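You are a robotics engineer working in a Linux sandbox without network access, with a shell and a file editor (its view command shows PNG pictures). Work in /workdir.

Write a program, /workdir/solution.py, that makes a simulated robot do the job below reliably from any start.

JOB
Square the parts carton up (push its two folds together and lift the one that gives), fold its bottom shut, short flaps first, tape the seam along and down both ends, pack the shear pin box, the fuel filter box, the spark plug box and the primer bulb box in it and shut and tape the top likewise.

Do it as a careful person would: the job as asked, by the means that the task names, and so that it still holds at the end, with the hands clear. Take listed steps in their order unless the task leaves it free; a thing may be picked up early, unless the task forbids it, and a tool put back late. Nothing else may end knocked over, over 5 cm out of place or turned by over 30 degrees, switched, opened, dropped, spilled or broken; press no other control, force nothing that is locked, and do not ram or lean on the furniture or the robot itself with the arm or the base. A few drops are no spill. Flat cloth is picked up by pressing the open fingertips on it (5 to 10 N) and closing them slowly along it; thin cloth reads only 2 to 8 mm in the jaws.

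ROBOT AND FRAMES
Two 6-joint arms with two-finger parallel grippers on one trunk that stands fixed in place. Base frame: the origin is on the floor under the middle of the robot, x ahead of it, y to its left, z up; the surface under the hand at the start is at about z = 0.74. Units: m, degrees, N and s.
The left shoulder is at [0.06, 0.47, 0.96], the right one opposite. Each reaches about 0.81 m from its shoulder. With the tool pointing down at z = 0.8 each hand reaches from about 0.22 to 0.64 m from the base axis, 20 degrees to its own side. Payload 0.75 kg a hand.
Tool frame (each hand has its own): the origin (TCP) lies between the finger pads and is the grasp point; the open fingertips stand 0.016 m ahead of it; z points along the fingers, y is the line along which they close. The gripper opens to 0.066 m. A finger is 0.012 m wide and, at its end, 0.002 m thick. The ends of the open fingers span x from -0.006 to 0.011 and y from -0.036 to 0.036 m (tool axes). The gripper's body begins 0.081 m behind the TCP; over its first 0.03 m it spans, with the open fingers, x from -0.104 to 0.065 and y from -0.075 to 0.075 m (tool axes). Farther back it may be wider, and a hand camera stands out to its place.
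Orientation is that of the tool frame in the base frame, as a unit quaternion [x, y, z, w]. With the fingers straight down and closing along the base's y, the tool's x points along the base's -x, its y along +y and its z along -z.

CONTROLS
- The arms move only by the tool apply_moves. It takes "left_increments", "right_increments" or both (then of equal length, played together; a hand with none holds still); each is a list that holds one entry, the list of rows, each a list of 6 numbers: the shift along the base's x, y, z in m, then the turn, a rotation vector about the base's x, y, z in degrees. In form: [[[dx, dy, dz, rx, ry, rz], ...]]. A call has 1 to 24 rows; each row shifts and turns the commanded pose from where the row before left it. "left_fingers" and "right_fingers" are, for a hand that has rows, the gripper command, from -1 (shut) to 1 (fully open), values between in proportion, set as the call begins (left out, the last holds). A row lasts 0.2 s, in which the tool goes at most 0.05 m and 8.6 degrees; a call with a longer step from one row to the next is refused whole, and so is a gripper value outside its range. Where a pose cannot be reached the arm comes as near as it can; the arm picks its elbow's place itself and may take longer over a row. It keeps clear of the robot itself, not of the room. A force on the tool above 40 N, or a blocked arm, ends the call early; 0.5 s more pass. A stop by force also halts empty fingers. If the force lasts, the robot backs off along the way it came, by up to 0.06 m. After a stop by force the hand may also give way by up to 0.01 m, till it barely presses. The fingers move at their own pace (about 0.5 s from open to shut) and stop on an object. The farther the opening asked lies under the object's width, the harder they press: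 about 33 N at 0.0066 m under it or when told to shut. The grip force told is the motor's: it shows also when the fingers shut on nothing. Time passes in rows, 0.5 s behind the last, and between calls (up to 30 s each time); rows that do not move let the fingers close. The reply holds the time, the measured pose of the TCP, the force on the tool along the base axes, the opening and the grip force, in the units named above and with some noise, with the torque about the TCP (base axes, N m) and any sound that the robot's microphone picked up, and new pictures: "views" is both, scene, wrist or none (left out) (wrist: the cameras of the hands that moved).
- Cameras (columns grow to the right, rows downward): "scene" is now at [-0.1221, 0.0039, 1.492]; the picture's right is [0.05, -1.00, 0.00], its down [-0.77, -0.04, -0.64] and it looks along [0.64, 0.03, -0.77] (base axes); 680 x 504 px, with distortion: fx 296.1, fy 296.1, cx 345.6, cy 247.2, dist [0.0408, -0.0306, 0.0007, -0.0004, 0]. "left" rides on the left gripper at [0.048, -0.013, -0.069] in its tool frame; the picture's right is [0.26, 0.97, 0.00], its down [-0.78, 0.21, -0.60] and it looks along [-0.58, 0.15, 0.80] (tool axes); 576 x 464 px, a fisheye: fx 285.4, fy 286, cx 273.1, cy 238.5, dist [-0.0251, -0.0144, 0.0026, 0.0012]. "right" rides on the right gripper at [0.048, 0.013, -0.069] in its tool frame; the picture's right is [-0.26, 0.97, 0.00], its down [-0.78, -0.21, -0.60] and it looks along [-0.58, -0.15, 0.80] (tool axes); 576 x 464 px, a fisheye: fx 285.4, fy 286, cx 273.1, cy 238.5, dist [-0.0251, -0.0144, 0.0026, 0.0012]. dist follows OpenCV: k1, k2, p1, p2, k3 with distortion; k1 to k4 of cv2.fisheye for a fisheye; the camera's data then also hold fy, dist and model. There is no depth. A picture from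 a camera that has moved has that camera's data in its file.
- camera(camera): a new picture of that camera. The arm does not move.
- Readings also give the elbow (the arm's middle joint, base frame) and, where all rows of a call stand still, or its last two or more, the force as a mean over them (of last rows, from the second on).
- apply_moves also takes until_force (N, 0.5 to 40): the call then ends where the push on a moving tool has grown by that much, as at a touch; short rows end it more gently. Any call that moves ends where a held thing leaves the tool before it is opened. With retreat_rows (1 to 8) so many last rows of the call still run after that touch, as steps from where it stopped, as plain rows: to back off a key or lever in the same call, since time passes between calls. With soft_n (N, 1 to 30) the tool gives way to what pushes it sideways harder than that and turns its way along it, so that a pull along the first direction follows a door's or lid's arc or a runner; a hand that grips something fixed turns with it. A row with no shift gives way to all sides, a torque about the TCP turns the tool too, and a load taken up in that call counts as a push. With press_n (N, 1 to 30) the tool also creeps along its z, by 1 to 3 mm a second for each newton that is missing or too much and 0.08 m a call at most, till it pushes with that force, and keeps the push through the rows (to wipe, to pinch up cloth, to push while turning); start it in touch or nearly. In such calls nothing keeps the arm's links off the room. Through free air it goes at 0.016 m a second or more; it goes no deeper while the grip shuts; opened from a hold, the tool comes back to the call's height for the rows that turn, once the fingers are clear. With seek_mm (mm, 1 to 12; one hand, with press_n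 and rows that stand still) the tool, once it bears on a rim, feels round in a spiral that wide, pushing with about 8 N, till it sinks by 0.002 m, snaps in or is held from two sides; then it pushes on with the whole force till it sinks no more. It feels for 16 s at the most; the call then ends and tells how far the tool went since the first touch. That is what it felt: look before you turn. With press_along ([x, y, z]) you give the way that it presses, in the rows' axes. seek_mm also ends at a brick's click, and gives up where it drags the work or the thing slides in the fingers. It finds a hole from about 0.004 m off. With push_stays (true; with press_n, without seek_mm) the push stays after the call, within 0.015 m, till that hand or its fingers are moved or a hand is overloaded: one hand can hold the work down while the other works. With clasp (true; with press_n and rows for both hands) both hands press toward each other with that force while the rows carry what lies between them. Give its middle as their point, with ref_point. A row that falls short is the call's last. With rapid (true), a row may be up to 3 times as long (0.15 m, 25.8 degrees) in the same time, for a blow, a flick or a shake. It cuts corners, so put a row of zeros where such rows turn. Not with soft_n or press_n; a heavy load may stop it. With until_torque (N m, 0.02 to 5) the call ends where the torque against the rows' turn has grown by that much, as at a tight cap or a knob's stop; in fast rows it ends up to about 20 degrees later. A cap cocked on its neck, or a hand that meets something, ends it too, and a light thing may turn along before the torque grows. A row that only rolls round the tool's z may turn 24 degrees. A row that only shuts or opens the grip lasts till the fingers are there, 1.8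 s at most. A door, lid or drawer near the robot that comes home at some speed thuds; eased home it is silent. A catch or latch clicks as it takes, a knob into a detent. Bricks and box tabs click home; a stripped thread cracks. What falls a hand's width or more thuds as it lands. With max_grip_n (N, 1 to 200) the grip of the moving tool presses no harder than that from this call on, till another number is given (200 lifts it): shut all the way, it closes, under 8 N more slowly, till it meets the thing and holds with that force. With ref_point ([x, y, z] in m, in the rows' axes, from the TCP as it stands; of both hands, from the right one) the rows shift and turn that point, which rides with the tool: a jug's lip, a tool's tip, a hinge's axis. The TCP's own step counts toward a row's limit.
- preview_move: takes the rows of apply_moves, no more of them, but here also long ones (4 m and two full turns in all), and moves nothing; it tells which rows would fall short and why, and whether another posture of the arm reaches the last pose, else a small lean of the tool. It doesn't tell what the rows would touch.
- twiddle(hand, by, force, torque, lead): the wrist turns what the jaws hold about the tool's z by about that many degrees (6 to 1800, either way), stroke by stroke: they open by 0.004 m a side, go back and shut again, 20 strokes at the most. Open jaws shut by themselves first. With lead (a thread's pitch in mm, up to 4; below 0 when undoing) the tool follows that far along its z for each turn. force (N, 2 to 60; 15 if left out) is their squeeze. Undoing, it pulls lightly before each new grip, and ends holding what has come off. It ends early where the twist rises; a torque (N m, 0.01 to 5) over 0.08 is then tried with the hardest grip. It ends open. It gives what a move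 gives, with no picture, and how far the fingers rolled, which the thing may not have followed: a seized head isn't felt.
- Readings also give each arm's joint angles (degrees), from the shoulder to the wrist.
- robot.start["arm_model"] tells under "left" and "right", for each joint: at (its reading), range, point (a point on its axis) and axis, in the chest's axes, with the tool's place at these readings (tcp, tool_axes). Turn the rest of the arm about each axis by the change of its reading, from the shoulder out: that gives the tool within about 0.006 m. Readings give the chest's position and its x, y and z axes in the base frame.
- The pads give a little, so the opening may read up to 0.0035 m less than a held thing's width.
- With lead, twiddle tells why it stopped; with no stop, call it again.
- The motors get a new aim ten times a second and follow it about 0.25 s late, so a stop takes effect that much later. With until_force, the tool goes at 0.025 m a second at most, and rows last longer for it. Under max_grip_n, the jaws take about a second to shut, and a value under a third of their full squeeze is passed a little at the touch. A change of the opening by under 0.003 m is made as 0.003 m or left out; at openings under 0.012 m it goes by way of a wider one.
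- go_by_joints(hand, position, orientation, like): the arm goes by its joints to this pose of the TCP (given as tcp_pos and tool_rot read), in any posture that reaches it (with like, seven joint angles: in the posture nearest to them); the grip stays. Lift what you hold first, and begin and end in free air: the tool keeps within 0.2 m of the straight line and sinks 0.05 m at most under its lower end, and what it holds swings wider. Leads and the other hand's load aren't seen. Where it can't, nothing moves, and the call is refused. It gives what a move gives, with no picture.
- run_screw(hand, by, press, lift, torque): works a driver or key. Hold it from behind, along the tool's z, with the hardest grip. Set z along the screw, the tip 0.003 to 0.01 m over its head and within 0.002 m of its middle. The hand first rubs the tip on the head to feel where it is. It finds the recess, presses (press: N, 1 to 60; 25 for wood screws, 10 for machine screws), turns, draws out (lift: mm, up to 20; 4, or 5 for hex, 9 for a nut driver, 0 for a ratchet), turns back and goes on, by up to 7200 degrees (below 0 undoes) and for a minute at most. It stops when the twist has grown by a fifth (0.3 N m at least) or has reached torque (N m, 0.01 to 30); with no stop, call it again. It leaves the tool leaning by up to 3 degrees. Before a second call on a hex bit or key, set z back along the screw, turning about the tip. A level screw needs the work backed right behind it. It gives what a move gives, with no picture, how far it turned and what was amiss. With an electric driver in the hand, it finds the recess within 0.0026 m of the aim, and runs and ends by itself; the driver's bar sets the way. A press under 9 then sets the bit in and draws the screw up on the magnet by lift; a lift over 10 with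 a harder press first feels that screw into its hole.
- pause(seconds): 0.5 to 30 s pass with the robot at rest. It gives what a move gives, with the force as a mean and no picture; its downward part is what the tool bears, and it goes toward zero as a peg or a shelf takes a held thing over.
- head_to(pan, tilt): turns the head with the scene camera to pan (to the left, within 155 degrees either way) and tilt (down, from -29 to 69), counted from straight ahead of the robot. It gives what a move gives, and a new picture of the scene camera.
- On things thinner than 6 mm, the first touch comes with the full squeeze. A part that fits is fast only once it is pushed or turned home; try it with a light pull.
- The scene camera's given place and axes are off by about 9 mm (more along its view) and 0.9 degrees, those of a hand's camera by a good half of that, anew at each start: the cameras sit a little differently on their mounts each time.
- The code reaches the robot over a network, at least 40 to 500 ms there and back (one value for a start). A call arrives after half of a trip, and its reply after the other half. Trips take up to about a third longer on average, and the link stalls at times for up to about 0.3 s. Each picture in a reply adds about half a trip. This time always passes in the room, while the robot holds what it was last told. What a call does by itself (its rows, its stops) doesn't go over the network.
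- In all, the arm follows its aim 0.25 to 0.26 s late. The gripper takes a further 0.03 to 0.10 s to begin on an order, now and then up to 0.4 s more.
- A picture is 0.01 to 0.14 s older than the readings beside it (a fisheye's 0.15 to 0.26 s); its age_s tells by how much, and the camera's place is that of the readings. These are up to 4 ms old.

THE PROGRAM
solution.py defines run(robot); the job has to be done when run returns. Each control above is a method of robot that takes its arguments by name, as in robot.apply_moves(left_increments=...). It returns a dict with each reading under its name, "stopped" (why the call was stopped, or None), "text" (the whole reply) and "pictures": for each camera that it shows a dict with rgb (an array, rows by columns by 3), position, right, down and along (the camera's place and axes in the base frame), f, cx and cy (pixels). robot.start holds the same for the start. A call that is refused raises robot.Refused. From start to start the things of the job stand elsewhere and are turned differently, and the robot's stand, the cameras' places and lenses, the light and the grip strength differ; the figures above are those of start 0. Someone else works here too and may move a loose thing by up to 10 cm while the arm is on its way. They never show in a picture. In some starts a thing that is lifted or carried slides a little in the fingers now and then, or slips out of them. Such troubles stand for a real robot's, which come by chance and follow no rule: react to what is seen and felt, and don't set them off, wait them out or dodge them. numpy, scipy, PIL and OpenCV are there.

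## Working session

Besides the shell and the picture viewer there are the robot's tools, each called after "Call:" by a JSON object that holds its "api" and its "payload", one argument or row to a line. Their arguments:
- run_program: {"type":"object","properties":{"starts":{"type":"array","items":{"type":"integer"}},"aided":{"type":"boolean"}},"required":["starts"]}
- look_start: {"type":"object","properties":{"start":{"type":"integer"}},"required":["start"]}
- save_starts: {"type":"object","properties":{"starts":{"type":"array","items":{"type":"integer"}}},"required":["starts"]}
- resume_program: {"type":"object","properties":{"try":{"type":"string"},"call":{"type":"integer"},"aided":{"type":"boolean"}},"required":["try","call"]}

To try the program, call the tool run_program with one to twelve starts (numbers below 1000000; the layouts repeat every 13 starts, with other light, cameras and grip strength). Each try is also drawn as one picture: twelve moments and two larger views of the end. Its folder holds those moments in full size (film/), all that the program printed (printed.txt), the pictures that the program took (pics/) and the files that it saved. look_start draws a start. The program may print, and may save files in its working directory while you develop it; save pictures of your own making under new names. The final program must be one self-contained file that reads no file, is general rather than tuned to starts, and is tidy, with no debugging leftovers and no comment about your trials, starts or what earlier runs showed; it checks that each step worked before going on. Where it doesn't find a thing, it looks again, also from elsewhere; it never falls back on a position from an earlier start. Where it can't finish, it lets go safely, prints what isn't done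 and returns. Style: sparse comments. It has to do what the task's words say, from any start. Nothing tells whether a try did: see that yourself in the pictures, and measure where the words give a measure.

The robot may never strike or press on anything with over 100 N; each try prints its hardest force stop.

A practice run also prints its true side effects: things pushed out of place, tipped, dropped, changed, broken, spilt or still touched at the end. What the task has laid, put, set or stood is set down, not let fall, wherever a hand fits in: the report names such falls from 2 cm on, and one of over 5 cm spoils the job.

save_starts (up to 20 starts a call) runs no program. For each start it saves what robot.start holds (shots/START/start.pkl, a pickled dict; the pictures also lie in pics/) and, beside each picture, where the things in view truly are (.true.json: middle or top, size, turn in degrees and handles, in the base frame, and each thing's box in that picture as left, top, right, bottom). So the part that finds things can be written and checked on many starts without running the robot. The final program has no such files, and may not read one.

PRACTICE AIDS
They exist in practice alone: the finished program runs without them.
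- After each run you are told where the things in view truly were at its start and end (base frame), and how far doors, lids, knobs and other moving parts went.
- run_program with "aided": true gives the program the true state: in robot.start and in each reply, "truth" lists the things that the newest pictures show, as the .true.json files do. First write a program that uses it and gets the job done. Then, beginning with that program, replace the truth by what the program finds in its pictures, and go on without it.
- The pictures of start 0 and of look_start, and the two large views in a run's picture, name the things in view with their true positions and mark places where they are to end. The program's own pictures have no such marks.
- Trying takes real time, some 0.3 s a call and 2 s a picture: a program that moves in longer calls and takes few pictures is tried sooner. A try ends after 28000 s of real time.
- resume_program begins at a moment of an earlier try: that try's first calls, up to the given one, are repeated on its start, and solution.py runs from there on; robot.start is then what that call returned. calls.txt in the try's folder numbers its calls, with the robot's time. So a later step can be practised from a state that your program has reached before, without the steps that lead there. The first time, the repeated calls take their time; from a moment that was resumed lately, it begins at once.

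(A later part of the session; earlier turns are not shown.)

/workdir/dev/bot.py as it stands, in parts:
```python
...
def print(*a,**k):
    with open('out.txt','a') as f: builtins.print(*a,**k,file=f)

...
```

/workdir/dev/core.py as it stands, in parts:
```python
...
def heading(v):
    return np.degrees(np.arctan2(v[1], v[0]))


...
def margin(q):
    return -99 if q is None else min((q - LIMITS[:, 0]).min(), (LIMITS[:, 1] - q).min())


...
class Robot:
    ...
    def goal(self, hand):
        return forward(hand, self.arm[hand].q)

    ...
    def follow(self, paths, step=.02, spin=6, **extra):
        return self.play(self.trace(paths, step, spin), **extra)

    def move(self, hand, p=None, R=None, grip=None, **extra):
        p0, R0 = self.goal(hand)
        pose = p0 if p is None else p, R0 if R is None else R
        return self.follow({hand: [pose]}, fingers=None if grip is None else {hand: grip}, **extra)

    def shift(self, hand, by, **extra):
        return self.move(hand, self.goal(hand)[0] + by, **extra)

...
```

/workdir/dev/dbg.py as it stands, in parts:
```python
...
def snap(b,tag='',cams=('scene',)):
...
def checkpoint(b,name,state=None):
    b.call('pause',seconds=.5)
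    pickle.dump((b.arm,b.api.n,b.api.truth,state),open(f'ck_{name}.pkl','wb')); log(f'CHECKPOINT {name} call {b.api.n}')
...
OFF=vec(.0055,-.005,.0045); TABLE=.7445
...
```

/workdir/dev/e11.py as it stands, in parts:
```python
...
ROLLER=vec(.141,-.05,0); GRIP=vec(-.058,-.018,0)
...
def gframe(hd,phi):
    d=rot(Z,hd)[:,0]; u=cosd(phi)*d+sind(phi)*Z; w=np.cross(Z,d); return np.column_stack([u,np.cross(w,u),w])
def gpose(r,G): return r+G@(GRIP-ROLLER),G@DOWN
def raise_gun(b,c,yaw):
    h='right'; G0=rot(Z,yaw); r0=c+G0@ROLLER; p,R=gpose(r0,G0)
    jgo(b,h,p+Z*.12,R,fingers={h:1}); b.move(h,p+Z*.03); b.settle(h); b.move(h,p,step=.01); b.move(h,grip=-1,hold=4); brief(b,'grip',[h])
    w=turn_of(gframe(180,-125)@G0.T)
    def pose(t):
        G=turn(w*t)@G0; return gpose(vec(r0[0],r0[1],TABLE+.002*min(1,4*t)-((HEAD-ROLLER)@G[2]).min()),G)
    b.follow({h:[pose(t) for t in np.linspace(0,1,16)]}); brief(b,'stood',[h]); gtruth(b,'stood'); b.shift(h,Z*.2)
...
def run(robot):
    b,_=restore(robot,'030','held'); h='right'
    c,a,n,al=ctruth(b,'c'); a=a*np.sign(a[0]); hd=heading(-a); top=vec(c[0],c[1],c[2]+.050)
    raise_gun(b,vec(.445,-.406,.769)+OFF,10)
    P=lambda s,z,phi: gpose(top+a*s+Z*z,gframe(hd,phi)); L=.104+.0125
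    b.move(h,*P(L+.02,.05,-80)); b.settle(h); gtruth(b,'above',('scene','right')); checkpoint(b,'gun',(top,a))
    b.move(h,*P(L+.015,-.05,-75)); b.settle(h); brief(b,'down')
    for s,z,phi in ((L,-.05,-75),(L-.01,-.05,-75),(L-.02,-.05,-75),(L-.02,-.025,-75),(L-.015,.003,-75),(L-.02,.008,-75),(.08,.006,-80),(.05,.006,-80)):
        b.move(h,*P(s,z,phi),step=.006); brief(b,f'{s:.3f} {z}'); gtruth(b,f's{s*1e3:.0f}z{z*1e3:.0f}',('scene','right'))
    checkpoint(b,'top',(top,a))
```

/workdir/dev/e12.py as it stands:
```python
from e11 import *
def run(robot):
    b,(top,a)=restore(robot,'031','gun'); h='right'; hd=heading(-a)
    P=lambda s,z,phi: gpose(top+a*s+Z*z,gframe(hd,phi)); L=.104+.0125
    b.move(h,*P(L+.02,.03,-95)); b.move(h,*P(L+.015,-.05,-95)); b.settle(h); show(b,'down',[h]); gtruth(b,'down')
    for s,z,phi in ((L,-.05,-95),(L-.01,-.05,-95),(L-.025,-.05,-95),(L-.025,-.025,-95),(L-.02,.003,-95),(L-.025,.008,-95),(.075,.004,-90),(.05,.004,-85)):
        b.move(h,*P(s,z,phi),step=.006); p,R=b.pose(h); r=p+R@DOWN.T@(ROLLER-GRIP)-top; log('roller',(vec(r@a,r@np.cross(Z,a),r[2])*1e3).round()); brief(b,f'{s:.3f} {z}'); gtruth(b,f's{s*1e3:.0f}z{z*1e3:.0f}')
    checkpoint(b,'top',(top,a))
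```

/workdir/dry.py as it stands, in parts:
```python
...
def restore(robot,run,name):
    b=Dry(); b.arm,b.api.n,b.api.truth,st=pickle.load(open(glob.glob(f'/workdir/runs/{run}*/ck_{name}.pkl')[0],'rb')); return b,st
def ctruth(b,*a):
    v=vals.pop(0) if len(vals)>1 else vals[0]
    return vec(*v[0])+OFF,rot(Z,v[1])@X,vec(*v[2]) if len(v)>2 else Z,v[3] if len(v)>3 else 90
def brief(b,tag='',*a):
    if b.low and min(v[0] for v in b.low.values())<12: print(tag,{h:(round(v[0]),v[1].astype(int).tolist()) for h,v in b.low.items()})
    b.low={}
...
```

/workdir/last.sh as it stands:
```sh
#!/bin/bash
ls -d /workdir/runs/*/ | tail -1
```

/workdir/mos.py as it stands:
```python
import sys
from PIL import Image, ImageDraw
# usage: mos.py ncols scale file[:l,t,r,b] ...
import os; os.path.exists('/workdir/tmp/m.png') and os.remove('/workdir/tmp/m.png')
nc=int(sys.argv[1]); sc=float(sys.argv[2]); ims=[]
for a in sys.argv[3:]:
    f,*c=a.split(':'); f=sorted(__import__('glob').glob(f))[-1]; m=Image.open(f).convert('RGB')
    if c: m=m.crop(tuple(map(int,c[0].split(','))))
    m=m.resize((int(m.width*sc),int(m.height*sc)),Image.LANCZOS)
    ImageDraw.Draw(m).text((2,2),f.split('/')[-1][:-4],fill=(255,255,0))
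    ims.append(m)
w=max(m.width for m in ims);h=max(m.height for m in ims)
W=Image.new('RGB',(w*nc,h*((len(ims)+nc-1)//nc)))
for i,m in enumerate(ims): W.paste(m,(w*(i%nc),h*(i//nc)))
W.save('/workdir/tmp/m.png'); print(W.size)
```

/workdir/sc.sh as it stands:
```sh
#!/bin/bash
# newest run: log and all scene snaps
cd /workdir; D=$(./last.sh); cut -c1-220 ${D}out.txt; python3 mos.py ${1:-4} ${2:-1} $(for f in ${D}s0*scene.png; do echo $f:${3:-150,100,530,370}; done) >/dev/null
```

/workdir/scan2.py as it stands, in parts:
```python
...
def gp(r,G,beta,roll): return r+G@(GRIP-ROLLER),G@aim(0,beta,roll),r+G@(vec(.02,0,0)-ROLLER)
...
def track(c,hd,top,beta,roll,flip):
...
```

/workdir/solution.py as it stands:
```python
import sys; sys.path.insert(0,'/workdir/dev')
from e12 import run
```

Call:
{"api": "resume_program", "payload": {
  "try": "031_start0",
  "call": 225,
  "aided": true
}}

```text
start 0: the program crashed; ended at 376 s after 1 calls; force stops 1, the hardest at 49 N; side effects: parcel back bottom is still touched; parcel front bottom is still touched; parcel gun is still touched; picture: runs/033_start0/film.png
truly, at the start (base frame, m): shear pin box middle [0.334, -0.263, 0.752], turned -90.0 degrees; parts carton inside top [0.304, 0.028, 0.813], turned -89.0 degrees; fuel filter box middle [0.548, 0.179, 0.758], turned 134.0 degrees; spark plug box middle [0.325, 0.206, 0.753], turned 172.0 degrees; primer bulb box middle [0.612, -0.16, 0.756], turned -104.0 degrees; parts carton back wall middle [0.348, -0.111, 0.751], turned to 178.0 degrees (shut 90.0, open 0.0); parts carton back bottom flap middle [0.264, -0.112, 0.751], turned to 0.0 degrees (shut 90.0, open 0.0); parts carton back top flap middle [0.431, -0.11, 0.751],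 turned to 0.0 degrees (shut 90.0, open 0.0); parts carton left wall middle [0.346, 0.059, 0.748], turned to 2.0 degrees (shut 90.0, open 0.0); parts carton left bottom flap middle [0.266, 0.058, 0.748], turned to 0.0 degrees (shut 90.0, open 0.0); parts carton front bottom flap middle [0.262, 0.028, 0.742], turned to 0.0 degrees (shut 90.0, open 0.0); parts carton front top flap middle [0.43, 0.03, 0.742], turned to 0.0 degrees (shut 90.0, open 0.0); parts carton left top flap middle [0.426, 0.06, 0.748], turned to 0.0 degrees (shut 90.0, open 0.0); red tape gun middle [0.445, -0.406, 0.769], turned 10.0 degrees
truly, at the end (base frame, m): parts carton middle [0.372, 0.01, 0.859], turned -178.0 degrees; shear pin box middle [0.547, -0.242, 0.752], turned -90.0 degrees; parts carton inside top [0.374, -0.061, 0.901], turned -178.0 degrees; fuel filter box middle [0.548, 0.179, 0.758], turned 134.0 degrees; spark plug box middle [0.496, 0.326, 0.753], turned 172.0 degrees; primer bulb box middle [0.612, -0.16, 0.756], turned -104.0 degrees; parts carton right bottom flap middle [0.305, -0.065, 0.903], turned to 89.6 degrees (shut 90.0, open 0.0); parts carton back bottom flap middle [0.37, -0.098, 0.908], turned to 88.4 degrees (shut 90.0, open 0.0); parts carton front bottom flap middle [0.373, -0.025, 0.91], turned to 85.2 degrees (shut 90.0, open 0.0); red tape gun middle [0.583, -0.049, 1.035], turned -167.0 degrees; parts carton right wall middle [0.27, -0.065, 0.859], turned to 87.8 degrees (shut 90.0, open 0.0); parts carton back wall middle [0.371, -0.133, 0.859], turned to 92.2 degrees (shut 90.0, open 0.0); parts carton left bottom flap middle [0.437, -0.058, 0.904], turned to 89.5 degrees (shut 90.0, open 0.0); parts carton left wall middle [0.473, -0.058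, 0.859], turned to 87.8 degrees (shut 90.0, open 0.0); parts carton right top flap middle [0.27, -0.065, 0.779], turned to 0.0 degrees (shut 90.0, open 0.0); parts carton back top flap middle [0.371, -0.133, 0.775], turned to 1.3 degrees (shut 90.0, open 0.0)
truly, parts that move: parts carton back wall turns from 90 (shut) to 0 (open) degrees: 178 at the start, 92.2 to 178 on the way, 92.2 at the end; parts carton back bottom flap turns from 90 (shut) to 0 (open) degrees: 0 at the start, 0 to 89.4 on the way, 88.4 at the end; parts carton back top flap turns from 90 (shut) to 0 (open) degrees: 0 at the start, 0 to 1.3 on the way, 1.3 at the end; parts carton left wall turns from 90 (shut) to 0 (open) degrees: 2 at the start, 2 to 87.8 on the way, 87.8 at the end; parts carton left bottom flap turns from 90 (shut) to 0 (open) degrees: 0 at the start, 0 to 89.6 on the way, 89.5 at the end; parts carton front bottom flap turns from 90 (shut) to 0 (open) degrees: 0 at the start, 0 to 86.1 on the way, 85.2 at the end; parts carton front top flap turns from 90 (shut) to 0 (open) degrees: 0 at the start, 0 to 0 on the way, 0 at the end; parts carton left top flap turns from 90 (shut) to 0 (open) degrees: 0 at the start, 0 to 0 on the way, 0 at the end
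stopped
```

```bash
cd /workdir; ./sc.sh 5 2 320,150,450,320
```

```text
  !! call 226 stopped in row 3 (right hand): the force on the tool passed its limit at 49 N (the readings are from after the stop); the commanded pose is now the measured oneTraceback (most recent call last):
  File "/workdir/mos.py", line 7, in <module>
    f,*c=a.split(':'); f=sorted(__import__('glob').glob(f))[-1]; m=Image.open(f).convert('RGB')
                         ~~~~~~~~~~~~~~~~~~~~~~~~~~~~~~~~~~^^^^
IndexError: list index out of range
```

View /workdir/tmp/m.png

```text
The path /workdir/tmp/m.png does not exist. Please provide a valid path.
```

```bash
cd /workdir; python3 - <<'E'
s=open('dev/e12.py').read()
s=s.replace("b,(top,a)=restore(robot,'031','gun'); h='right'; hd=heading(-a)","""b,_=restore(robot,'030','held'); h='right'
    c,a,n,al=ctruth(b,'c'); a=a*np.sign(a[0]); hd=heading(-a); top=vec(c[0],c[1],c[2]+.050)
    raise_gun(b,vec(.445,-.406,.769)+OFF,10)""")
s=s.replace("b.move(h,*P(L+.02,.03,-95));","b.move(h,*P(L+.015,.03,-105)); checkpoint(b,'gun',(top,a));").replace('-95','-100')
open('dev/e12.py','w').write(s)
E
python3 dry.py e12 "((.371,-.061,.859),182)"
```

```text
dry ok
```

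Call:
{"api": "resume_program", "payload": {
  "try": "030_start0",
  "call": 206,
  "aided": true
}}

```text
start 0: the program ran to its end; ended at 390 s after 34 calls; force stops 0; side effects: parcel back bottom is still touched; parcel gun is still touched; picture: runs/034_start0/film.png
truly, at the start (base frame, m): shear pin box middle [0.334, -0.263, 0.752], turned -90.0 degrees; parts carton inside top [0.304, 0.028, 0.813], turned -89.0 degrees; fuel filter box middle [0.548, 0.179, 0.758], turned 134.0 degrees; spark plug box middle [0.325, 0.206, 0.753], turned 172.0 degrees; primer bulb box middle [0.612, -0.16, 0.756], turned -104.0 degrees; parts carton back wall middle [0.348, -0.111, 0.751], turned to 178.0 degrees (shut 90.0, open 0.0); parts carton back bottom flap middle [0.264, -0.112, 0.751], turned to 0.0 degrees (shut 90.0, open 0.0); parts carton back top flap middle [0.431, -0.11, 0.751], turned to 0.0 degrees (shut 90.0, open 0.0); parts carton left wall middle [0.346, 0.059, 0.748], turned to 2.0 degrees (shut 90.0, open 0.0); parts carton left bottom flap middle [0.266, 0.058, 0.748], turned to 0.0 degrees (shut 90.0, open 0.0); parts carton front bottom flap middle [0.262, 0.028, 0.742], turned to 0.0 degrees (shut 90.0, open 0.0); parts carton front top flap middle [0.43, 0.03, 0.742], turned to 0.0 degrees (shut 90.0, open 0.0); parts carton left top flap middle [0.426, 0.06, 0.748], turned to 0.0 degrees (shut 90.0, open 0.0); red tape gun middle [0.445, -0.406, 0.769], turned 10.0 degrees
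truly, at the end (base frame, m): parts carton middle [0.365, 0.012, 0.859], turned -176.0 degrees; shear pin box middle [0.547, -0.242, 0.752], turned -90.0 degrees; parts carton inside top [0.37, -0.059, 0.901], turned -176.0 degrees; fuel filter box middle [0.548, 0.179, 0.758], turned 134.0 degrees; spark plug box middle [0.496, 0.326, 0.753], turned 172.0 degrees; primer bulb box middle [0.612, -0.16, 0.756], turned -104.0 degrees; parts carton right bottom flap middle [0.302, -0.065, 0.903], turned to 89.7 degrees (shut 90.0, open 0.0); parts carton back bottom flap middle [0.367, -0.096, 0.907], turned to 89.9 degrees (shut 90.0, open 0.0); parts carton front bottom flap middle [0.368, -0.023, 0.909], turned to 87.0 degrees (shut 90.0, open 0.0); red tape gun middle [0.487, -0.059, 1.061], turned 162.0 degrees; parts carton right wall middle [0.266, -0.066, 0.859], turned to 87.8 degrees (shut 90.0, open 0.0); parts carton back wall middle [0.37, -0.131, 0.859], turned to 92.2 degrees (shut 90.0, open 0.0); parts carton right top flap middle [0.266, -0.066, 0.779], turned to 0.0 degrees (shut 90.0, open 0.0); parts carton front top flap middle [0.366, 0.012, 0.775], turned to 0.8 degrees (shut 90.0, open 0.0); leaflet middle [0.812, -0.019, 0.873], turned -96.0 degrees
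truly, parts that move: parts carton back wall turns from 90 (shut) to 0 (open) degrees: 178 at the start, 92.2 to 178 on the way, 92.2 at the end; parts carton back bottom flap turns from 90 (shut) to 0 (open) degrees: 0 at the start, 0 to 90.1 on the way, 89.9 at the end; parts carton back top flap turns from 90 (shut) to 0 (open) degrees: 0 at the start, 0 to 1.4 on the way, 1.3 at the end; parts carton left wall turns from 90 (shut) to 0 (open) degrees: 2 at the start, 2 to 87.8 on the way, 87.8 at the end; parts carton left bottom flap turns from 90 (shut) to 0 (open) degrees: 0 at the start, 0 to 89.8 on the way, 89.7 at the end; parts carton front bottom flap turns from 90 (shut) to 0 (open) degrees: 0 at the start, 0 to 87 on the way, 87 at the end; parts carton front top flap turns from 90 (shut) to 0 (open) degrees: 0 at the start, 0 to 0.8 on the way, 0.8 at the end; parts carton left top flap turns from 90 (shut) to 0 (open) degrees: 0 at the start, 0 to 0 on the way, 0 at the end
```

```bash
cd /workdir; ./sc.sh 6 2 320,150,450,320
```

```text
   [207] c bbf=90 btf=1 bw=92 fbf=87 lbf=90 lw=88 rbf=90 rw=88
      carton [371 -61 859] a [-1.   -0.03  0.  ] n [0. 0. 1.] al 87.8
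[212] grip r [ 395 -438  773] e[-1  1  0] F[0 1 0] w22
[214] stood r [ 508 -434  937] e[-2  1 -3] F[-2  1 -3] w22
   [215] stood bbf=90 btf=1 bw=92 fbf=86 lbf=90 lw=88 rbf=90 rw=88
      gun in tool [-57.  23.   1.] [36.  6. -1.] 90
CHECKPOINT gun call 218
[222] down t=372.4
   r p=[ 0.505 -0.062  1.063] e=[ 0.2  0.1 -1.9] er=[-0.1  0.3 -0. ] F=[ 2  2 -7] w=0.0216 q=[25 34 77 99 69 57]
   [223] down bbf=90 btf=1 bw=92 fbf=86 lbf=90 lw=88 rbf=90 rw=88
      gun in tool [-53.  20.  -1.] [40.  3. -2.] 90
roller [116.   0. -52.]
[224] 0.116 -0.05 l [336 -65 930] e[ 1 -2 11] F[0 0 4] w66 | r [ 490  -62 1063] e[ 0  1 -2] F[ 4  4 -4] w22
   [225] s116z-50 bbf=89 btf=1 bw=92 fbf=86 lbf=90 lw=88 rbf=90 rw=88
      gun in tool [-53.  19.   0.] [41.  3. -2.] 90
roller [115.  -3. -52.]
[226] 0.106 -0.05 l [336 -65 930] e[ 1 -2 11] F[ 0 -1  4] w66 | r [ 484  -65 1062] e[ 4 -2 -3] F[12  3 -5] w22
   [227] s106z-50 bbf=89 btf=1 bw=92 fbf=86 lbf=90 lw=88 rbf=90 rw=88
      gun in tool [-53.  20.  -1.] [40.  2. -2.] 90
  !! call 228 heard: rip
roller [109.  -5. -49.]
[228] 0.091 -0.05 l [334 -66 930] e[-1 -3 11] F[-2  0  4] w66 | r [ 472  -68 1066] e[ 7 -5  1] F[13  3 -4] w22
   [229] s92z-50 bbf=89 btf=1 bw=92 fbf=86 lbf=90 lw=88 rbf=90 rw=88
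      gun in tool [-53.  21.  -0.] [40.  2. -2.] 91
  !! call 230 heard: rip
roller [107.  -5. -25.]
[230] 0.091 -0.025 l [333 -67 930] e[-2 -4 12] F[-2  0  6] w66 | r [ 471  -67 1089] e[ 6 -4 -1] F[ 8  2 -5] w22
   [231] s92z-25 bbf=89 btf=1 bw=92 fbf=86 lbf=90 lw=88 rbf=90 rw=88
      gun in tool [-53.  21.  -1.] [41.  2. -2.] 90
  !! call 232 heard: rip
roller [102.  -3.   1.]
[232] 0.096 0.003 l [333 -67 930] e[-2 -4 12] F[-2  0  5] w66 | r [ 473  -65 1116] e[ 4 -2 -2] F[-1 -3 -6] w22
   [233] s96z3 bbf=89 btf=1 bw=92 fbf=86 lbf=90 lw=88 rbf=90 rw=88
      gun in tool [-52.  22.  -0.] [41.  3. -2.] 90
roller [95. -1. 10.]
[234] 0.091 0.008 l [333 -67 930] e[-2 -4 12] F[-1  0  4] w66 | r [ 466  -64 1125] e[ 1 -1  2] F[ 0  1 -4] w22
   [235] s92z8 bbf=89 btf=1 bw=92 fbf=86 lbf=90 lw=88 rbf=90 rw=88
      gun in tool [-53.  21.  -1.] [41.  2. -2.] 91
roller [75.  1. 11.]
[236] 0.075 0.004 l [333 -66 930] e[-2 -3 11] F[-1 -1  4] w66 | r [ 482  -63 1124] e[-2  0  7] F[ 3  2 -2] w22
   [237] s75z4 bbf=90 btf=1 bw=92 fbf=86 lbf=90 lw=88 rbf=90 rw=88
      gun in tool [-52.  21.  -0.] [41.  3. -2.] 91
roller [52.  1. 10.]
[238] 0.050 0.004 l [335 -66 930] e[ 0 -3 11] F[-1  2  3] w66 | r [ 477  -64 1119] e[ 1 -1  6] F[ 4  2 -2] w22
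   [239] s50z4 bbf=90 btf=1 bw=92 fbf=87 lbf=90 lw=88 rbf=90 rw=88
      gun in tool [-52.  20.  -1.] [41.  2. -2.] 91
CHECKPOINT top call 240
```

View /workdir/tmp/m.png

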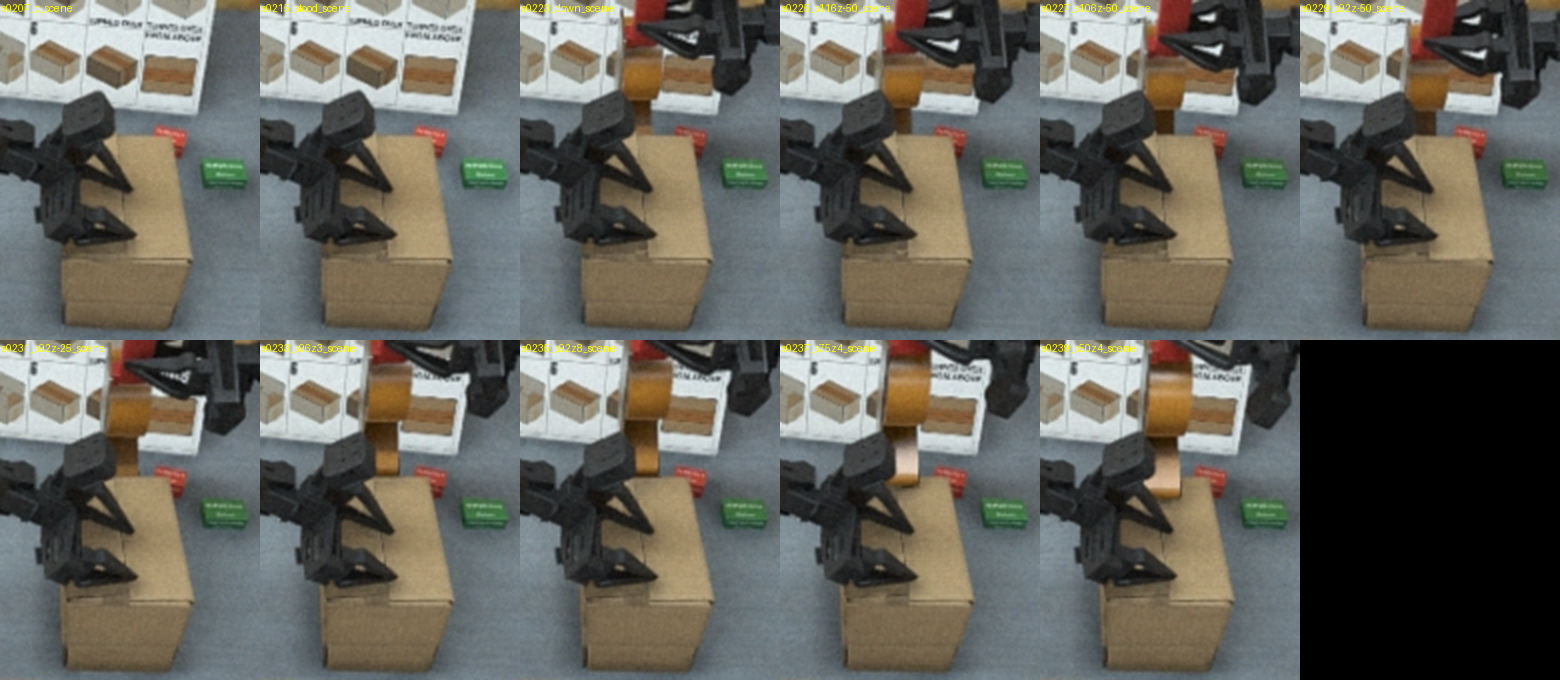

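```bash
cd /workdir
cat > dev/e13.py <<'E'
from e11 import *
def run(robot):
    b,(top,a)=restore(robot,'034','top'); h='right'; hd=heading(-a); m=np.cross(Z,a); top=top-a*.004
    P=lambda s,z,phi: gpose(top+a*s+Z*z,gframe(hd,phi)); L=.104+.0125
    p=b.goal('left')[0]
    b.follow({'left':[(x,b.goal('left')[1]) for x in (p+Z*.016,p+Z*.016+m*.06,p+m*.06)]},step=.008); snap(b,'aside',('scene','left'))
    for s,z,phi in ((.02,.0,-88),(-.03,.0,-92),(-.08,.0,-105),(-.104,.002,-120),(-L+.008,-.005,-130),(-L+.015,-.025,-135),(-L+.015,-.05,-135),(-L+.015,-.05,-125),(-L+.015,-.05,-115),(-L+.015,-.05,-105),(-L-.02,-.05,-105),(-L-.02,.03,-105)):
        b.move(h,*P(s,z,phi),step=.006,spin=3); p,R=b.pose(h); r=p+R@DOWN.T@(ROLLER-GRIP)-top; brief(b,f'{s:.3f} {z} {phi} roller {(vec(r@a,r@m,r[2])*1e3).round()}'); snap(b,f's{s*1e3:.0f}z{z*1e3:.0f}p{phi}')
    b.move(h,*gpose(vec(.33,-.3,.97),gframe(180,-100))); b.shift('left',vec(0,.1,.1)); snap(b,'end',('scene','left'))
    checkpoint(b,'taped',(top,a))
E
sed -i 's/from e[0-9a-z]* import/from e13 import/' solution.py; python3 dry.py e13 "((.371,-.061,.859),182)"
```

```text
dry ok
```

Call:
{"api": "resume_program", "payload": {
  "try": "034_start0",
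  "call": 240,
  "aided": true
}}

```text
start 0: the program ran to its end; ended at 441 s after 32 calls; force stops 0; side effects: parcel gun is still touched; picture: runs/035_start0/film.png
truly, at the start (base frame, m): shear pin box middle [0.334, -0.263, 0.752], turned -90.0 degrees; parts carton inside top [0.304, 0.028, 0.813], turned -89.0 degrees; fuel filter box middle [0.548, 0.179, 0.758], turned 134.0 degrees; spark plug box middle [0.325, 0.206, 0.753], turned 172.0 degrees; primer bulb box middle [0.612, -0.16, 0.756], turned -104.0 degrees; parts carton back wall middle [0.348, -0.111, 0.751], turned to 178.0 degrees (shut 90.0, open 0.0); parts carton back bottom flap middle [0.264, -0.112, 0.751], turned to 0.0 degrees (shut 90.0, open 0.0); parts carton back top flap middle [0.431, -0.11, 0.751], turned to 0.0 degrees (shut 90.0, open 0.0); parts carton left wall middle [0.346, 0.059, 0.748], turned to 2.0 degrees (shut 90.0, open 0.0); parts carton left bottom flap middle [0.266, 0.058, 0.748], turned to 0.0 degrees (shut 90.0, open 0.0); parts carton front bottom flap middle [0.262, 0.028, 0.742], turned to 0.0 degrees (shut 90.0, open 0.0); parts carton front top flap middle [0.43, 0.03, 0.742], turned to 0.0 degrees (shut 90.0, open 0.0); parts carton left top flap middle [0.426, 0.06, 0.748], turned to 0.0 degrees (shut 90.0, open 0.0); red tape gun middle [0.445, -0.406, 0.769], turned 10.0 degrees
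truly, at the end (base frame, m): parts carton middle [0.385, 0.013, 0.859], turned -172.0 degrees; shear pin box middle [0.547, -0.242, 0.752], turned -90.0 degrees; parts carton inside top [0.395, -0.058, 0.901], turned -172.0 degrees; fuel filter box middle [0.548, 0.179, 0.758], turned 134.0 degrees; spark plug box middle [0.496, 0.326, 0.753], turned 172.0 degrees; primer bulb box middle [0.612, -0.16, 0.756], turned -104.0 degrees; red tape gun middle [0.35, -0.3, 1.121], turned 2.0 degrees; parts carton front bottom flap middle [0.39, -0.022, 0.909], turned to 87.1 degrees (shut 90.0, open 0.0); parts carton right bottom flap middle [0.327, -0.069, 0.903], turned to 89.6 degrees (shut 90.0, open 0.0); parts carton back bottom flap middle [0.395, -0.095, 0.909], turned to 87.6 degrees (shut 90.0, open 0.0); parts carton right wall middle [0.292, -0.073, 0.859], turned to 87.8 degrees (shut 90.0, open 0.0); parts carton front top flap middle [0.385, 0.013, 0.775], turned to 0.1 degrees (shut 90.0, open 0.0); parts carton left wall middle [0.493, -0.045, 0.859], turned to 87.8 degrees (shut 90.0, open 0.0); parts carton back wall middle [0.4, -0.13, 0.859], turned to 92.2 degrees (shut 90.0, open 0.0); parts carton right top flap middle [0.292, -0.072, 0.779], turned to 0.0 degrees (shut 90.0, open 0.0); parts carton left top flap middle [0.493, -0.045, 0.779], turned to 0.0 degrees (shut 90.0, open 0.0)
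truly, parts that move: parts carton back wall turns from 90 (shut) to 0 (open) degrees: 178 at the start, 92.2 to 178 on the way, 92.2 at the end; parts carton back bottom flap turns from 90 (shut) to 0 (open) degrees: 0 at the start, 0 to 90.1 on the way, 87.6 at the end; parts carton back top flap turns from 90 (shut) to 0 (open) degrees: 0 at the start, 0 to 1.4 on the way, 1.1 at the end; parts carton left wall turns from 90 (shut) to 0 (open) degrees: 2 at the start, 2 to 87.8 on the way, 87.8 at the end; parts carton left bottom flap turns from 90 (shut) to 0 (open) degrees: 0 at the start, 0 to 89.8 on the way, 89.6 at the end; parts carton front bottom flap turns from 90 (shut) to 0 (open) degrees: 0 at the start, 0 to 87.1 on the way, 87.1 at the end; parts carton front top flap turns from 90 (shut) to 0 (open) degrees: 0 at the start, 0 to 1.8 on the way, 0.1 at the end; parts carton left top flap turns from 90 (shut) to 0 (open) degrees: 0 at the start, 0 to 0 on the way, 0 at the end
```

```bash
cd /workdir; ./sc.sh 7 1.5 310,160,460,360
```

```text
  !! call 241 heard: snap, rip
   [243] aside bbf=88 bw=92 fbf=87 ftf=1 lbf=90 lw=88 rbf=90 rw=88
  !! call 244 heard: rip
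[244] 0.020 0.0 -88 roller [23.  1. 10.] l [335  -6 930] e[ 2 -3 12] F[-1  0  5] w66 | r [ 433  -67 1121] e[ 1 -3 10] F[-2 -1 -1] w22
   [245] s20z0p-88 bbf=88 bw=92 fbf=87 ftf=1 lbf=90 lw=88 rbf=90 rw=88
  !! call 246 heard: rip, rip
[246] -0.030 0.0 -92 roller [-28.   1.   9.] l [335  -6 930] e[ 2 -3 12] F[0 0 2] w66 | r [ 368  -68 1123] e[ 0 -1  9] F[ 1  2 -1] w22
   [247] s-30z0p-92 bbf=88 bw=92 fbf=87 ftf=1 lbf=90 lw=88 rbf=90 rw=88
  !! call 248 heard: rip, rip
[248] -0.080 0.0 -105 roller [-76.   1.   9.] l [335  -6 930] e[ 2 -3 12] F[0 0 4] w66 | r [ 273  -71 1122] e[ 1 -1  8] F[ 3  2 -1] w22
   [249] s-80z0p-105 bbf=88 bw=92 fbf=87 ftf=2 lbf=90 lw=88 rbf=90 rw=88
  !! call 250 heard: rip
[250] -0.104 0.002 -120 roller [-103.    1.    8.] l [335  -6 930] e[ 2 -3 12] F[0 1 3] w66 | r [ 197  -72 1109] e[ 0 -1  6] F[ 1  0 -3] w22
   [251] s-104z2p-120 bbf=88 bw=92 fbf=87 ftf=2 lbf=90 lw=88 rbf=90 rw=88
[252] -0.108 -0.005 -130 roller [-111.   -0.   -3.] l [335  -6 930] e[ 2 -3 12] F[0 0 4] w66 | r [ 161  -74 1085] e[ 0 -1  4] F[ 0  2 -4] w22
   [253] s-108z-5p-130 bbf=88 bw=92 fbf=87 ftf=2 lbf=90 lw=88 rbf=90 rw=88
[254] -0.101 -0.025 -135 roller [-107.   -1.  -25.] l [335  -6 930] e[ 1 -3 11] F[0 0 4] w66 | r [ 153  -74 1055] e[-1 -1  3] F[-1  1 -2] w22
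   [255] s-102z-25p-135 bbf=88 bw=92 fbf=87 ftf=1 lbf=90 lw=88 rbf=90 rw=88
[256] -0.101 -0.05 -135 roller [-106.   -2.  -50.] l [335  -6 930] e[ 1 -3 11] F[0 1 4] w66 | r [ 152  -74 1029] e[-1 -2  2] F[-1  0 -6] w22
   [257] s-102z-50p-135 bbf=88 bw=92 fbf=87 ftf=1 lbf=90 lw=88 rbf=90 rw=88
  !! call 258 heard: snap
[258] -0.101 -0.05 -125 roller [-104.   -2.  -51.] l [335  -6 930] e[ 2 -3 12] F[0 0 4] w66 | r [ 183  -73 1045] e[ 0 -2  0] F[-2 -2 -8] w22
   [259] s-102z-50p-125 bbf=88 bw=92 fbf=87 lbf=90 lw=88 rbf=90 rw=88
[260] -0.101 -0.05 -115 roller [-105.   -3.  -50.] l [335  -6 930] e[ 2 -3 11] F[0 1 4] w66 | r [ 215  -73 1058] e[-1 -2  1] F[-4 -3 -5] w22
   [261] s-102z-50p-115 bbf=88 bw=92 fbf=87 lbf=90 lw=88 rbf=90 rw=88
[262] -0.101 -0.05 -105 roller [-106.   -2.  -48.] l [335  -6 930] e[ 2 -3 11] F[0 1 4] w66 | r [ 248  -72 1066] e[-2 -3  2] F[-3 -2 -3] w22
   [263] s-102z-50p-105 bbf=88 bw=92 fbf=87 lbf=90 lw=88 rbf=90 rw=88
[264] -0.136 -0.05 -105 roller [-137.   -1.  -49.] l [335  -6 930] e[ 2 -3 11] F[0 2 5] w66 | r [ 216  -72 1065] e[ 0 -1  1] F[ 1  2 -5] w22
   [265] s-136z-50p-105 bbf=88 bw=92 fbf=87 lbf=90 lw=88 rbf=90 rw=88
[266] -0.136 0.03 -105 roller [-140.   -2.   27.] l [335  -6 930] e[ 2 -3 11] F[-1  0  4] w66 | r [ 215  -71 1141] e[-1  0 -3] F[ 0  1 -8] w22
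   [267] s-136z30p-105 bbf=88 bw=92 fbf=87 lbf=90 lw=88 rbf=90 rw=88
   [271] end bbf=88 bw=92 fbf=87 lbf=90 lw=88 rbf=90 rw=88
CHECKPOINT taped call 272
```

View /workdir/tmp/m.png

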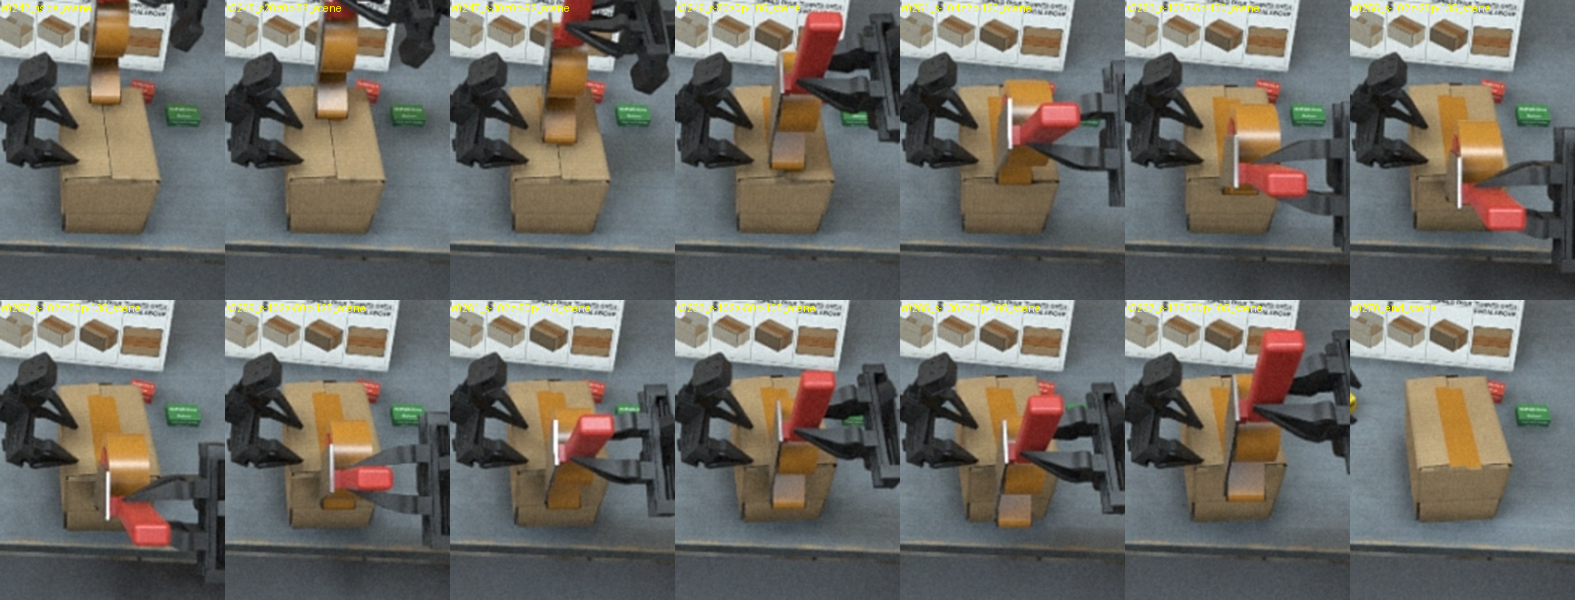

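```bash
cd /workdir
cat > scan3.py <<'E'
import sys; sys.path.insert(0,'/workdir/dev')
from scan2 import *
import scan2
def path(c,hd,top,beta,roll):
    d=rot(Z,hd)[:,0]; r=.0125; L=.104; P=[]
    for s,z,phi in ((-L-.03,.03,-103),(-L-.03,-.04,-100),(-L-r,0,-100),(-L,r,-95),(-.05,r,-95),(0,r,-95),(.05,r,-100),(L,r,-115),(L+r,0,-135),(L+r,-.06,-140),(L+r,-.06,-118),(L+.04,-.03,-115)):
        P.append(gp(vec(c[0],c[1],top)+d*s+Z*z,gframe(hd,phi),beta,roll))
    return P
scan2.path=path
for beta in (0,12,-12):
  for hd in (195,185,175,165):
    print('beta',beta,'hd',hd,' y=',(-.2,-.15,-.1,-.05,0,.05))
    for x in (.32,.35,.38,.41,.44):
        row=[]
        for y in (-.2,-.15,-.1,-.05,0,.05):
              m=99; t=0
              for top in (TABLE+.171,TABLE+.1):
                Q,tt=track((x,y),hd,top,beta,0,0); t=max(t,tt)
                m=min(m,-99 if Q is None else min(min(margin(q),q[2]-25,abs(q[4])) for q in Q))
              row.append(f'{m:3.0f} {t:4.1f}' if m>3 and t<11.6 else '   -    ')
        if any('.' in r for r in row): print('  x',x,' |'.join(row))
E
python3 scan3.py; cat dev/t2.py | head -40
```

```text
beta 0 hd 195  y= (-0.2, -0.15, -0.1, -0.05, 0, 0.05)
  x 0.32    -     |  5  9.7 | 13 10.3 | 21 10.9 | 23 11.6 |   -    
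  x 0.35   7  9.9 | 10 10.3 | 16 10.8 | 23 11.4 |   -     |   -    
  x 0.38  12 10.5 | 15 10.9 | 20 11.4 |   -     |   -     |   -    
  x 0.41  18 11.1 | 20 11.5 |   -     |   -     |   -     |   -    
beta 0 hd 185  y= (-0.2, -0.15, -0.1, -0.05, 0, 0.05)
  x 0.32    -     |  7  9.1 | 11  9.6 |  9 10.2 |  7 10.9 |   -    
  x 0.35    -     |  9  9.7 | 18 10.2 | 17 10.8 | 14 11.4 |   -    
  x 0.38   7  9.9 | 13 10.3 | 20 10.7 | 25 11.3 |   -     |   -    
  x 0.41  12 10.5 | 17 10.9 | 24 11.3 |   -     |   -     |   -    
  x 0.44  17 11.1 | 22 11.5 |   -     |   -     |   -     |   -    
beta 0 hd 175  y= (-0.2, -0.15, -0.1, -0.05, 0, 0.05)
  x 0.35   5  8.7 |   -     |   -     |   -     |   -     |   -    
  x 0.38   8  9.3 | 11  9.6 |  6 10.1 |  3 10.6 |   -     |   -    
  x 0.41  11  9.9 | 19 10.2 | 14 10.7 | 10 11.2 |   -     |   -    
  x 0.44  15 10.5 | 22 10.8 | 22 11.2 |   -     |   -     |   -    
beta 0 hd 165  y= (-0.2, -0.15, -0.1, -0.05, 0, 0.05)
  x 0.44  12  9.9 |  5 10.2 |   -     |   -     |   -     |   -    
beta 12 hd 195  y= (-0.2, -0.15, -0.1, -0.05, 0, 0.05)
  x 0.32    -     |   -     |  9 10.1 | 16 10.7 | 13 11.4 |   -    
  x 0.35    -     |  4 10.1 | 11 10.6 | 20 11.3 |   -     |   -    
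  x 0.38   6 10.3 |  9 10.7 | 15 11.2 |   -     |   -     |   -    
  x 0.41  11 10.9 | 14 11.3 |   -     |   -     |   -     |   -    
  x 0.44   9 11.5 |   -     |   -     |   -     |   -     |   -    
beta 12 hd 185  y= (-0.2, -0.15, -0.1, -0.05, 0, 0.05)
  x 0.35    -     |  7  9.5 |   -     |   -     |   -     |   -    
  x 0.38    -     |  9 10.1 | 13 10.6 |  8 11.1 |   -     |   -    
  x 0.41   6 10.3 | 12 10.7 | 20 11.2 |   -     |   -     |   -    
  x 0.44  11 11.0 | 16 11.3 |   -     |   -     |   -     |   -    
beta 12 hd 175  y= (-0.2, -0.15, -0.1, -0.05, 0, 0.05)
  x 0.41   8  9.7 |   -     |   -     |   -     |   -     |   -    
  x 0.44  12 10.3 | 11 10.7 |  5 11.1 |   -     |   -     |   -    
beta 12 hd 165  y= (-0.2, -0.15, -0.1, -0.05, 0, 0.05)
beta -12 hd 195  y= (-0.2, -0.15, -0.1, -0.05, 0, 0.05)
  x 0.32   7  9.5 | 11 10.0 | 18 10.5 | 23 11.1 |   -     |   -    
  x 0.35  13 10.1 | 16 10.5 | 22 11.0 |   -     |   -     |   -    
  x 0.38  18 10.7 | 20 11.1 | 17 11.6 |   -     |   -     |   -    
  x 0.41  17 11.3 |   -     |   -     |   -     |   -     |   -    
beta -12 hd 185  y= (-0.2, -0.15, -0.1, -0.05, 0, 0.05)
  x 0.32    -     | 10  9.4 | 19  9.9 | 25 10.5 | 23 11.1 |   -    
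  x 0.35   7  9.6 | 14  9.9 | 22 10.4 | 25 11.0 |   -     |   -    
  x 0.38  13 10.1 | 18 10.5 | 24 11.0 | 20 11.5 |   -     |   -    
  x 0.41  18 10.7 | 22 11.1 | 19 11.5 |   -     |   -     |   -    
  x 0.44  18 11.3 |   -     |   -     |   -     |   -     |   -    
beta -12 hd 175  y= (-0.2, -0.15, -0.1, -0.05, 0, 0.05)
  x 0.32   6  8.4 | 10  8.8 |  7  9.3 |  6  9.8 |  5 10.5 |  4 11.2
  x 0.35   8  9.0 | 17  9.3 | 16  9.8 | 12 10.3 | 10 11.0 |   -    
  x 0.38  11  9.6 | 19  9.9 | 23 10.3 | 19 10.9 | 16 11.5 |   -    
  x 0.41  16 10.2 | 23 10.5 | 26 10.9 | 23 11.4 |   -     |   -    
  x 0.44  20 10.8 | 24 11.1 | 21 11.5 |   -     |   -     |   -    
beta -12 hd 165  y= (-0.2, -0.15, -0.1, -0.05, 0, 0.05)
  x 0.38  13  8.9 |  7  9.3 |  3  9.7 |   -     |   -     |   -    
  x 0.41  18  9.5 | 15  9.8 | 10 10.2 |  7 10.7 |  5 11.3 |   -    
  x 0.44  22 10.1 | 22 10.4 | 16 10.8 | 12 11.3 |   -     |   -    
from dbg import *
from PIL import Image
xs=np.arange(.85,.15,-.004); ys=np.arange(.75,-.75,-.004); P=np.stack(np.broadcast_arrays(xs[:,None],ys[None,:],.745),-1)
ims=[]
for S in range(13):
    s=pickle.load(open(f'../shots/{16 if S==3 and 0 else S}/start.pkl','rb')); p=s['pictures']['scene']
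    R=np.array([p[k] for k in('right','down','along')]); c=(P-p['position'])@R.T
    K=np.array([[p['f'],0,p['cx']],[0,p.get('fy',p['f']),p['cy']],[0,0,1.]])
    u=cv2.projectPoints(c.reshape(-1,3),np.zeros(3),np.zeros(3),K,np.array(p.get('dist',[0]*5),float))[0].reshape(*P.shape[:2],2).astype(np.float32)
    im=cv2.remap(p['rgb'],u,None,cv2.INTER_LINEAR)
    px=lambda x,y:(int((.75-y)/.004),int((.85-x)/.004))
    T={}
    for cam in('scene','left','right'):
        T.update({t['name']:t for t in json.load(open(f'../shots/{S}/pics/000_{cam}.true.json'))['things']})
    for n,t in T.items():
        if 'size' in t and 'centre' in t:
            q=[np.array(t['centre'])+rot(Z,t['yaw'])@(vec(a,b,0)*t['size'])/2 for a,b in((1,1),(1,-1),(-1,-1),(-1,1))]
            cv2.polylines(im,[np.array([px(*a[:2]) for a in q])],True,(255,0,255),1)
    for x in(.3,.4,.5,.6):
        for y in(-.4,-.2,0,.2,.4): cv2.circle(im,px(x,y),1,(0,255,0),-1)
    cv2.putText(im,str(S),(4,16),0,.6,(255,255,0),2); ims.append(im)
ims+=[ims[0]*0]*3
Image.fromarray(np.vstack([np.hstack(ims[i:i+4]) for i in range(0,16,4)])).save('../tmp/m.png')
```

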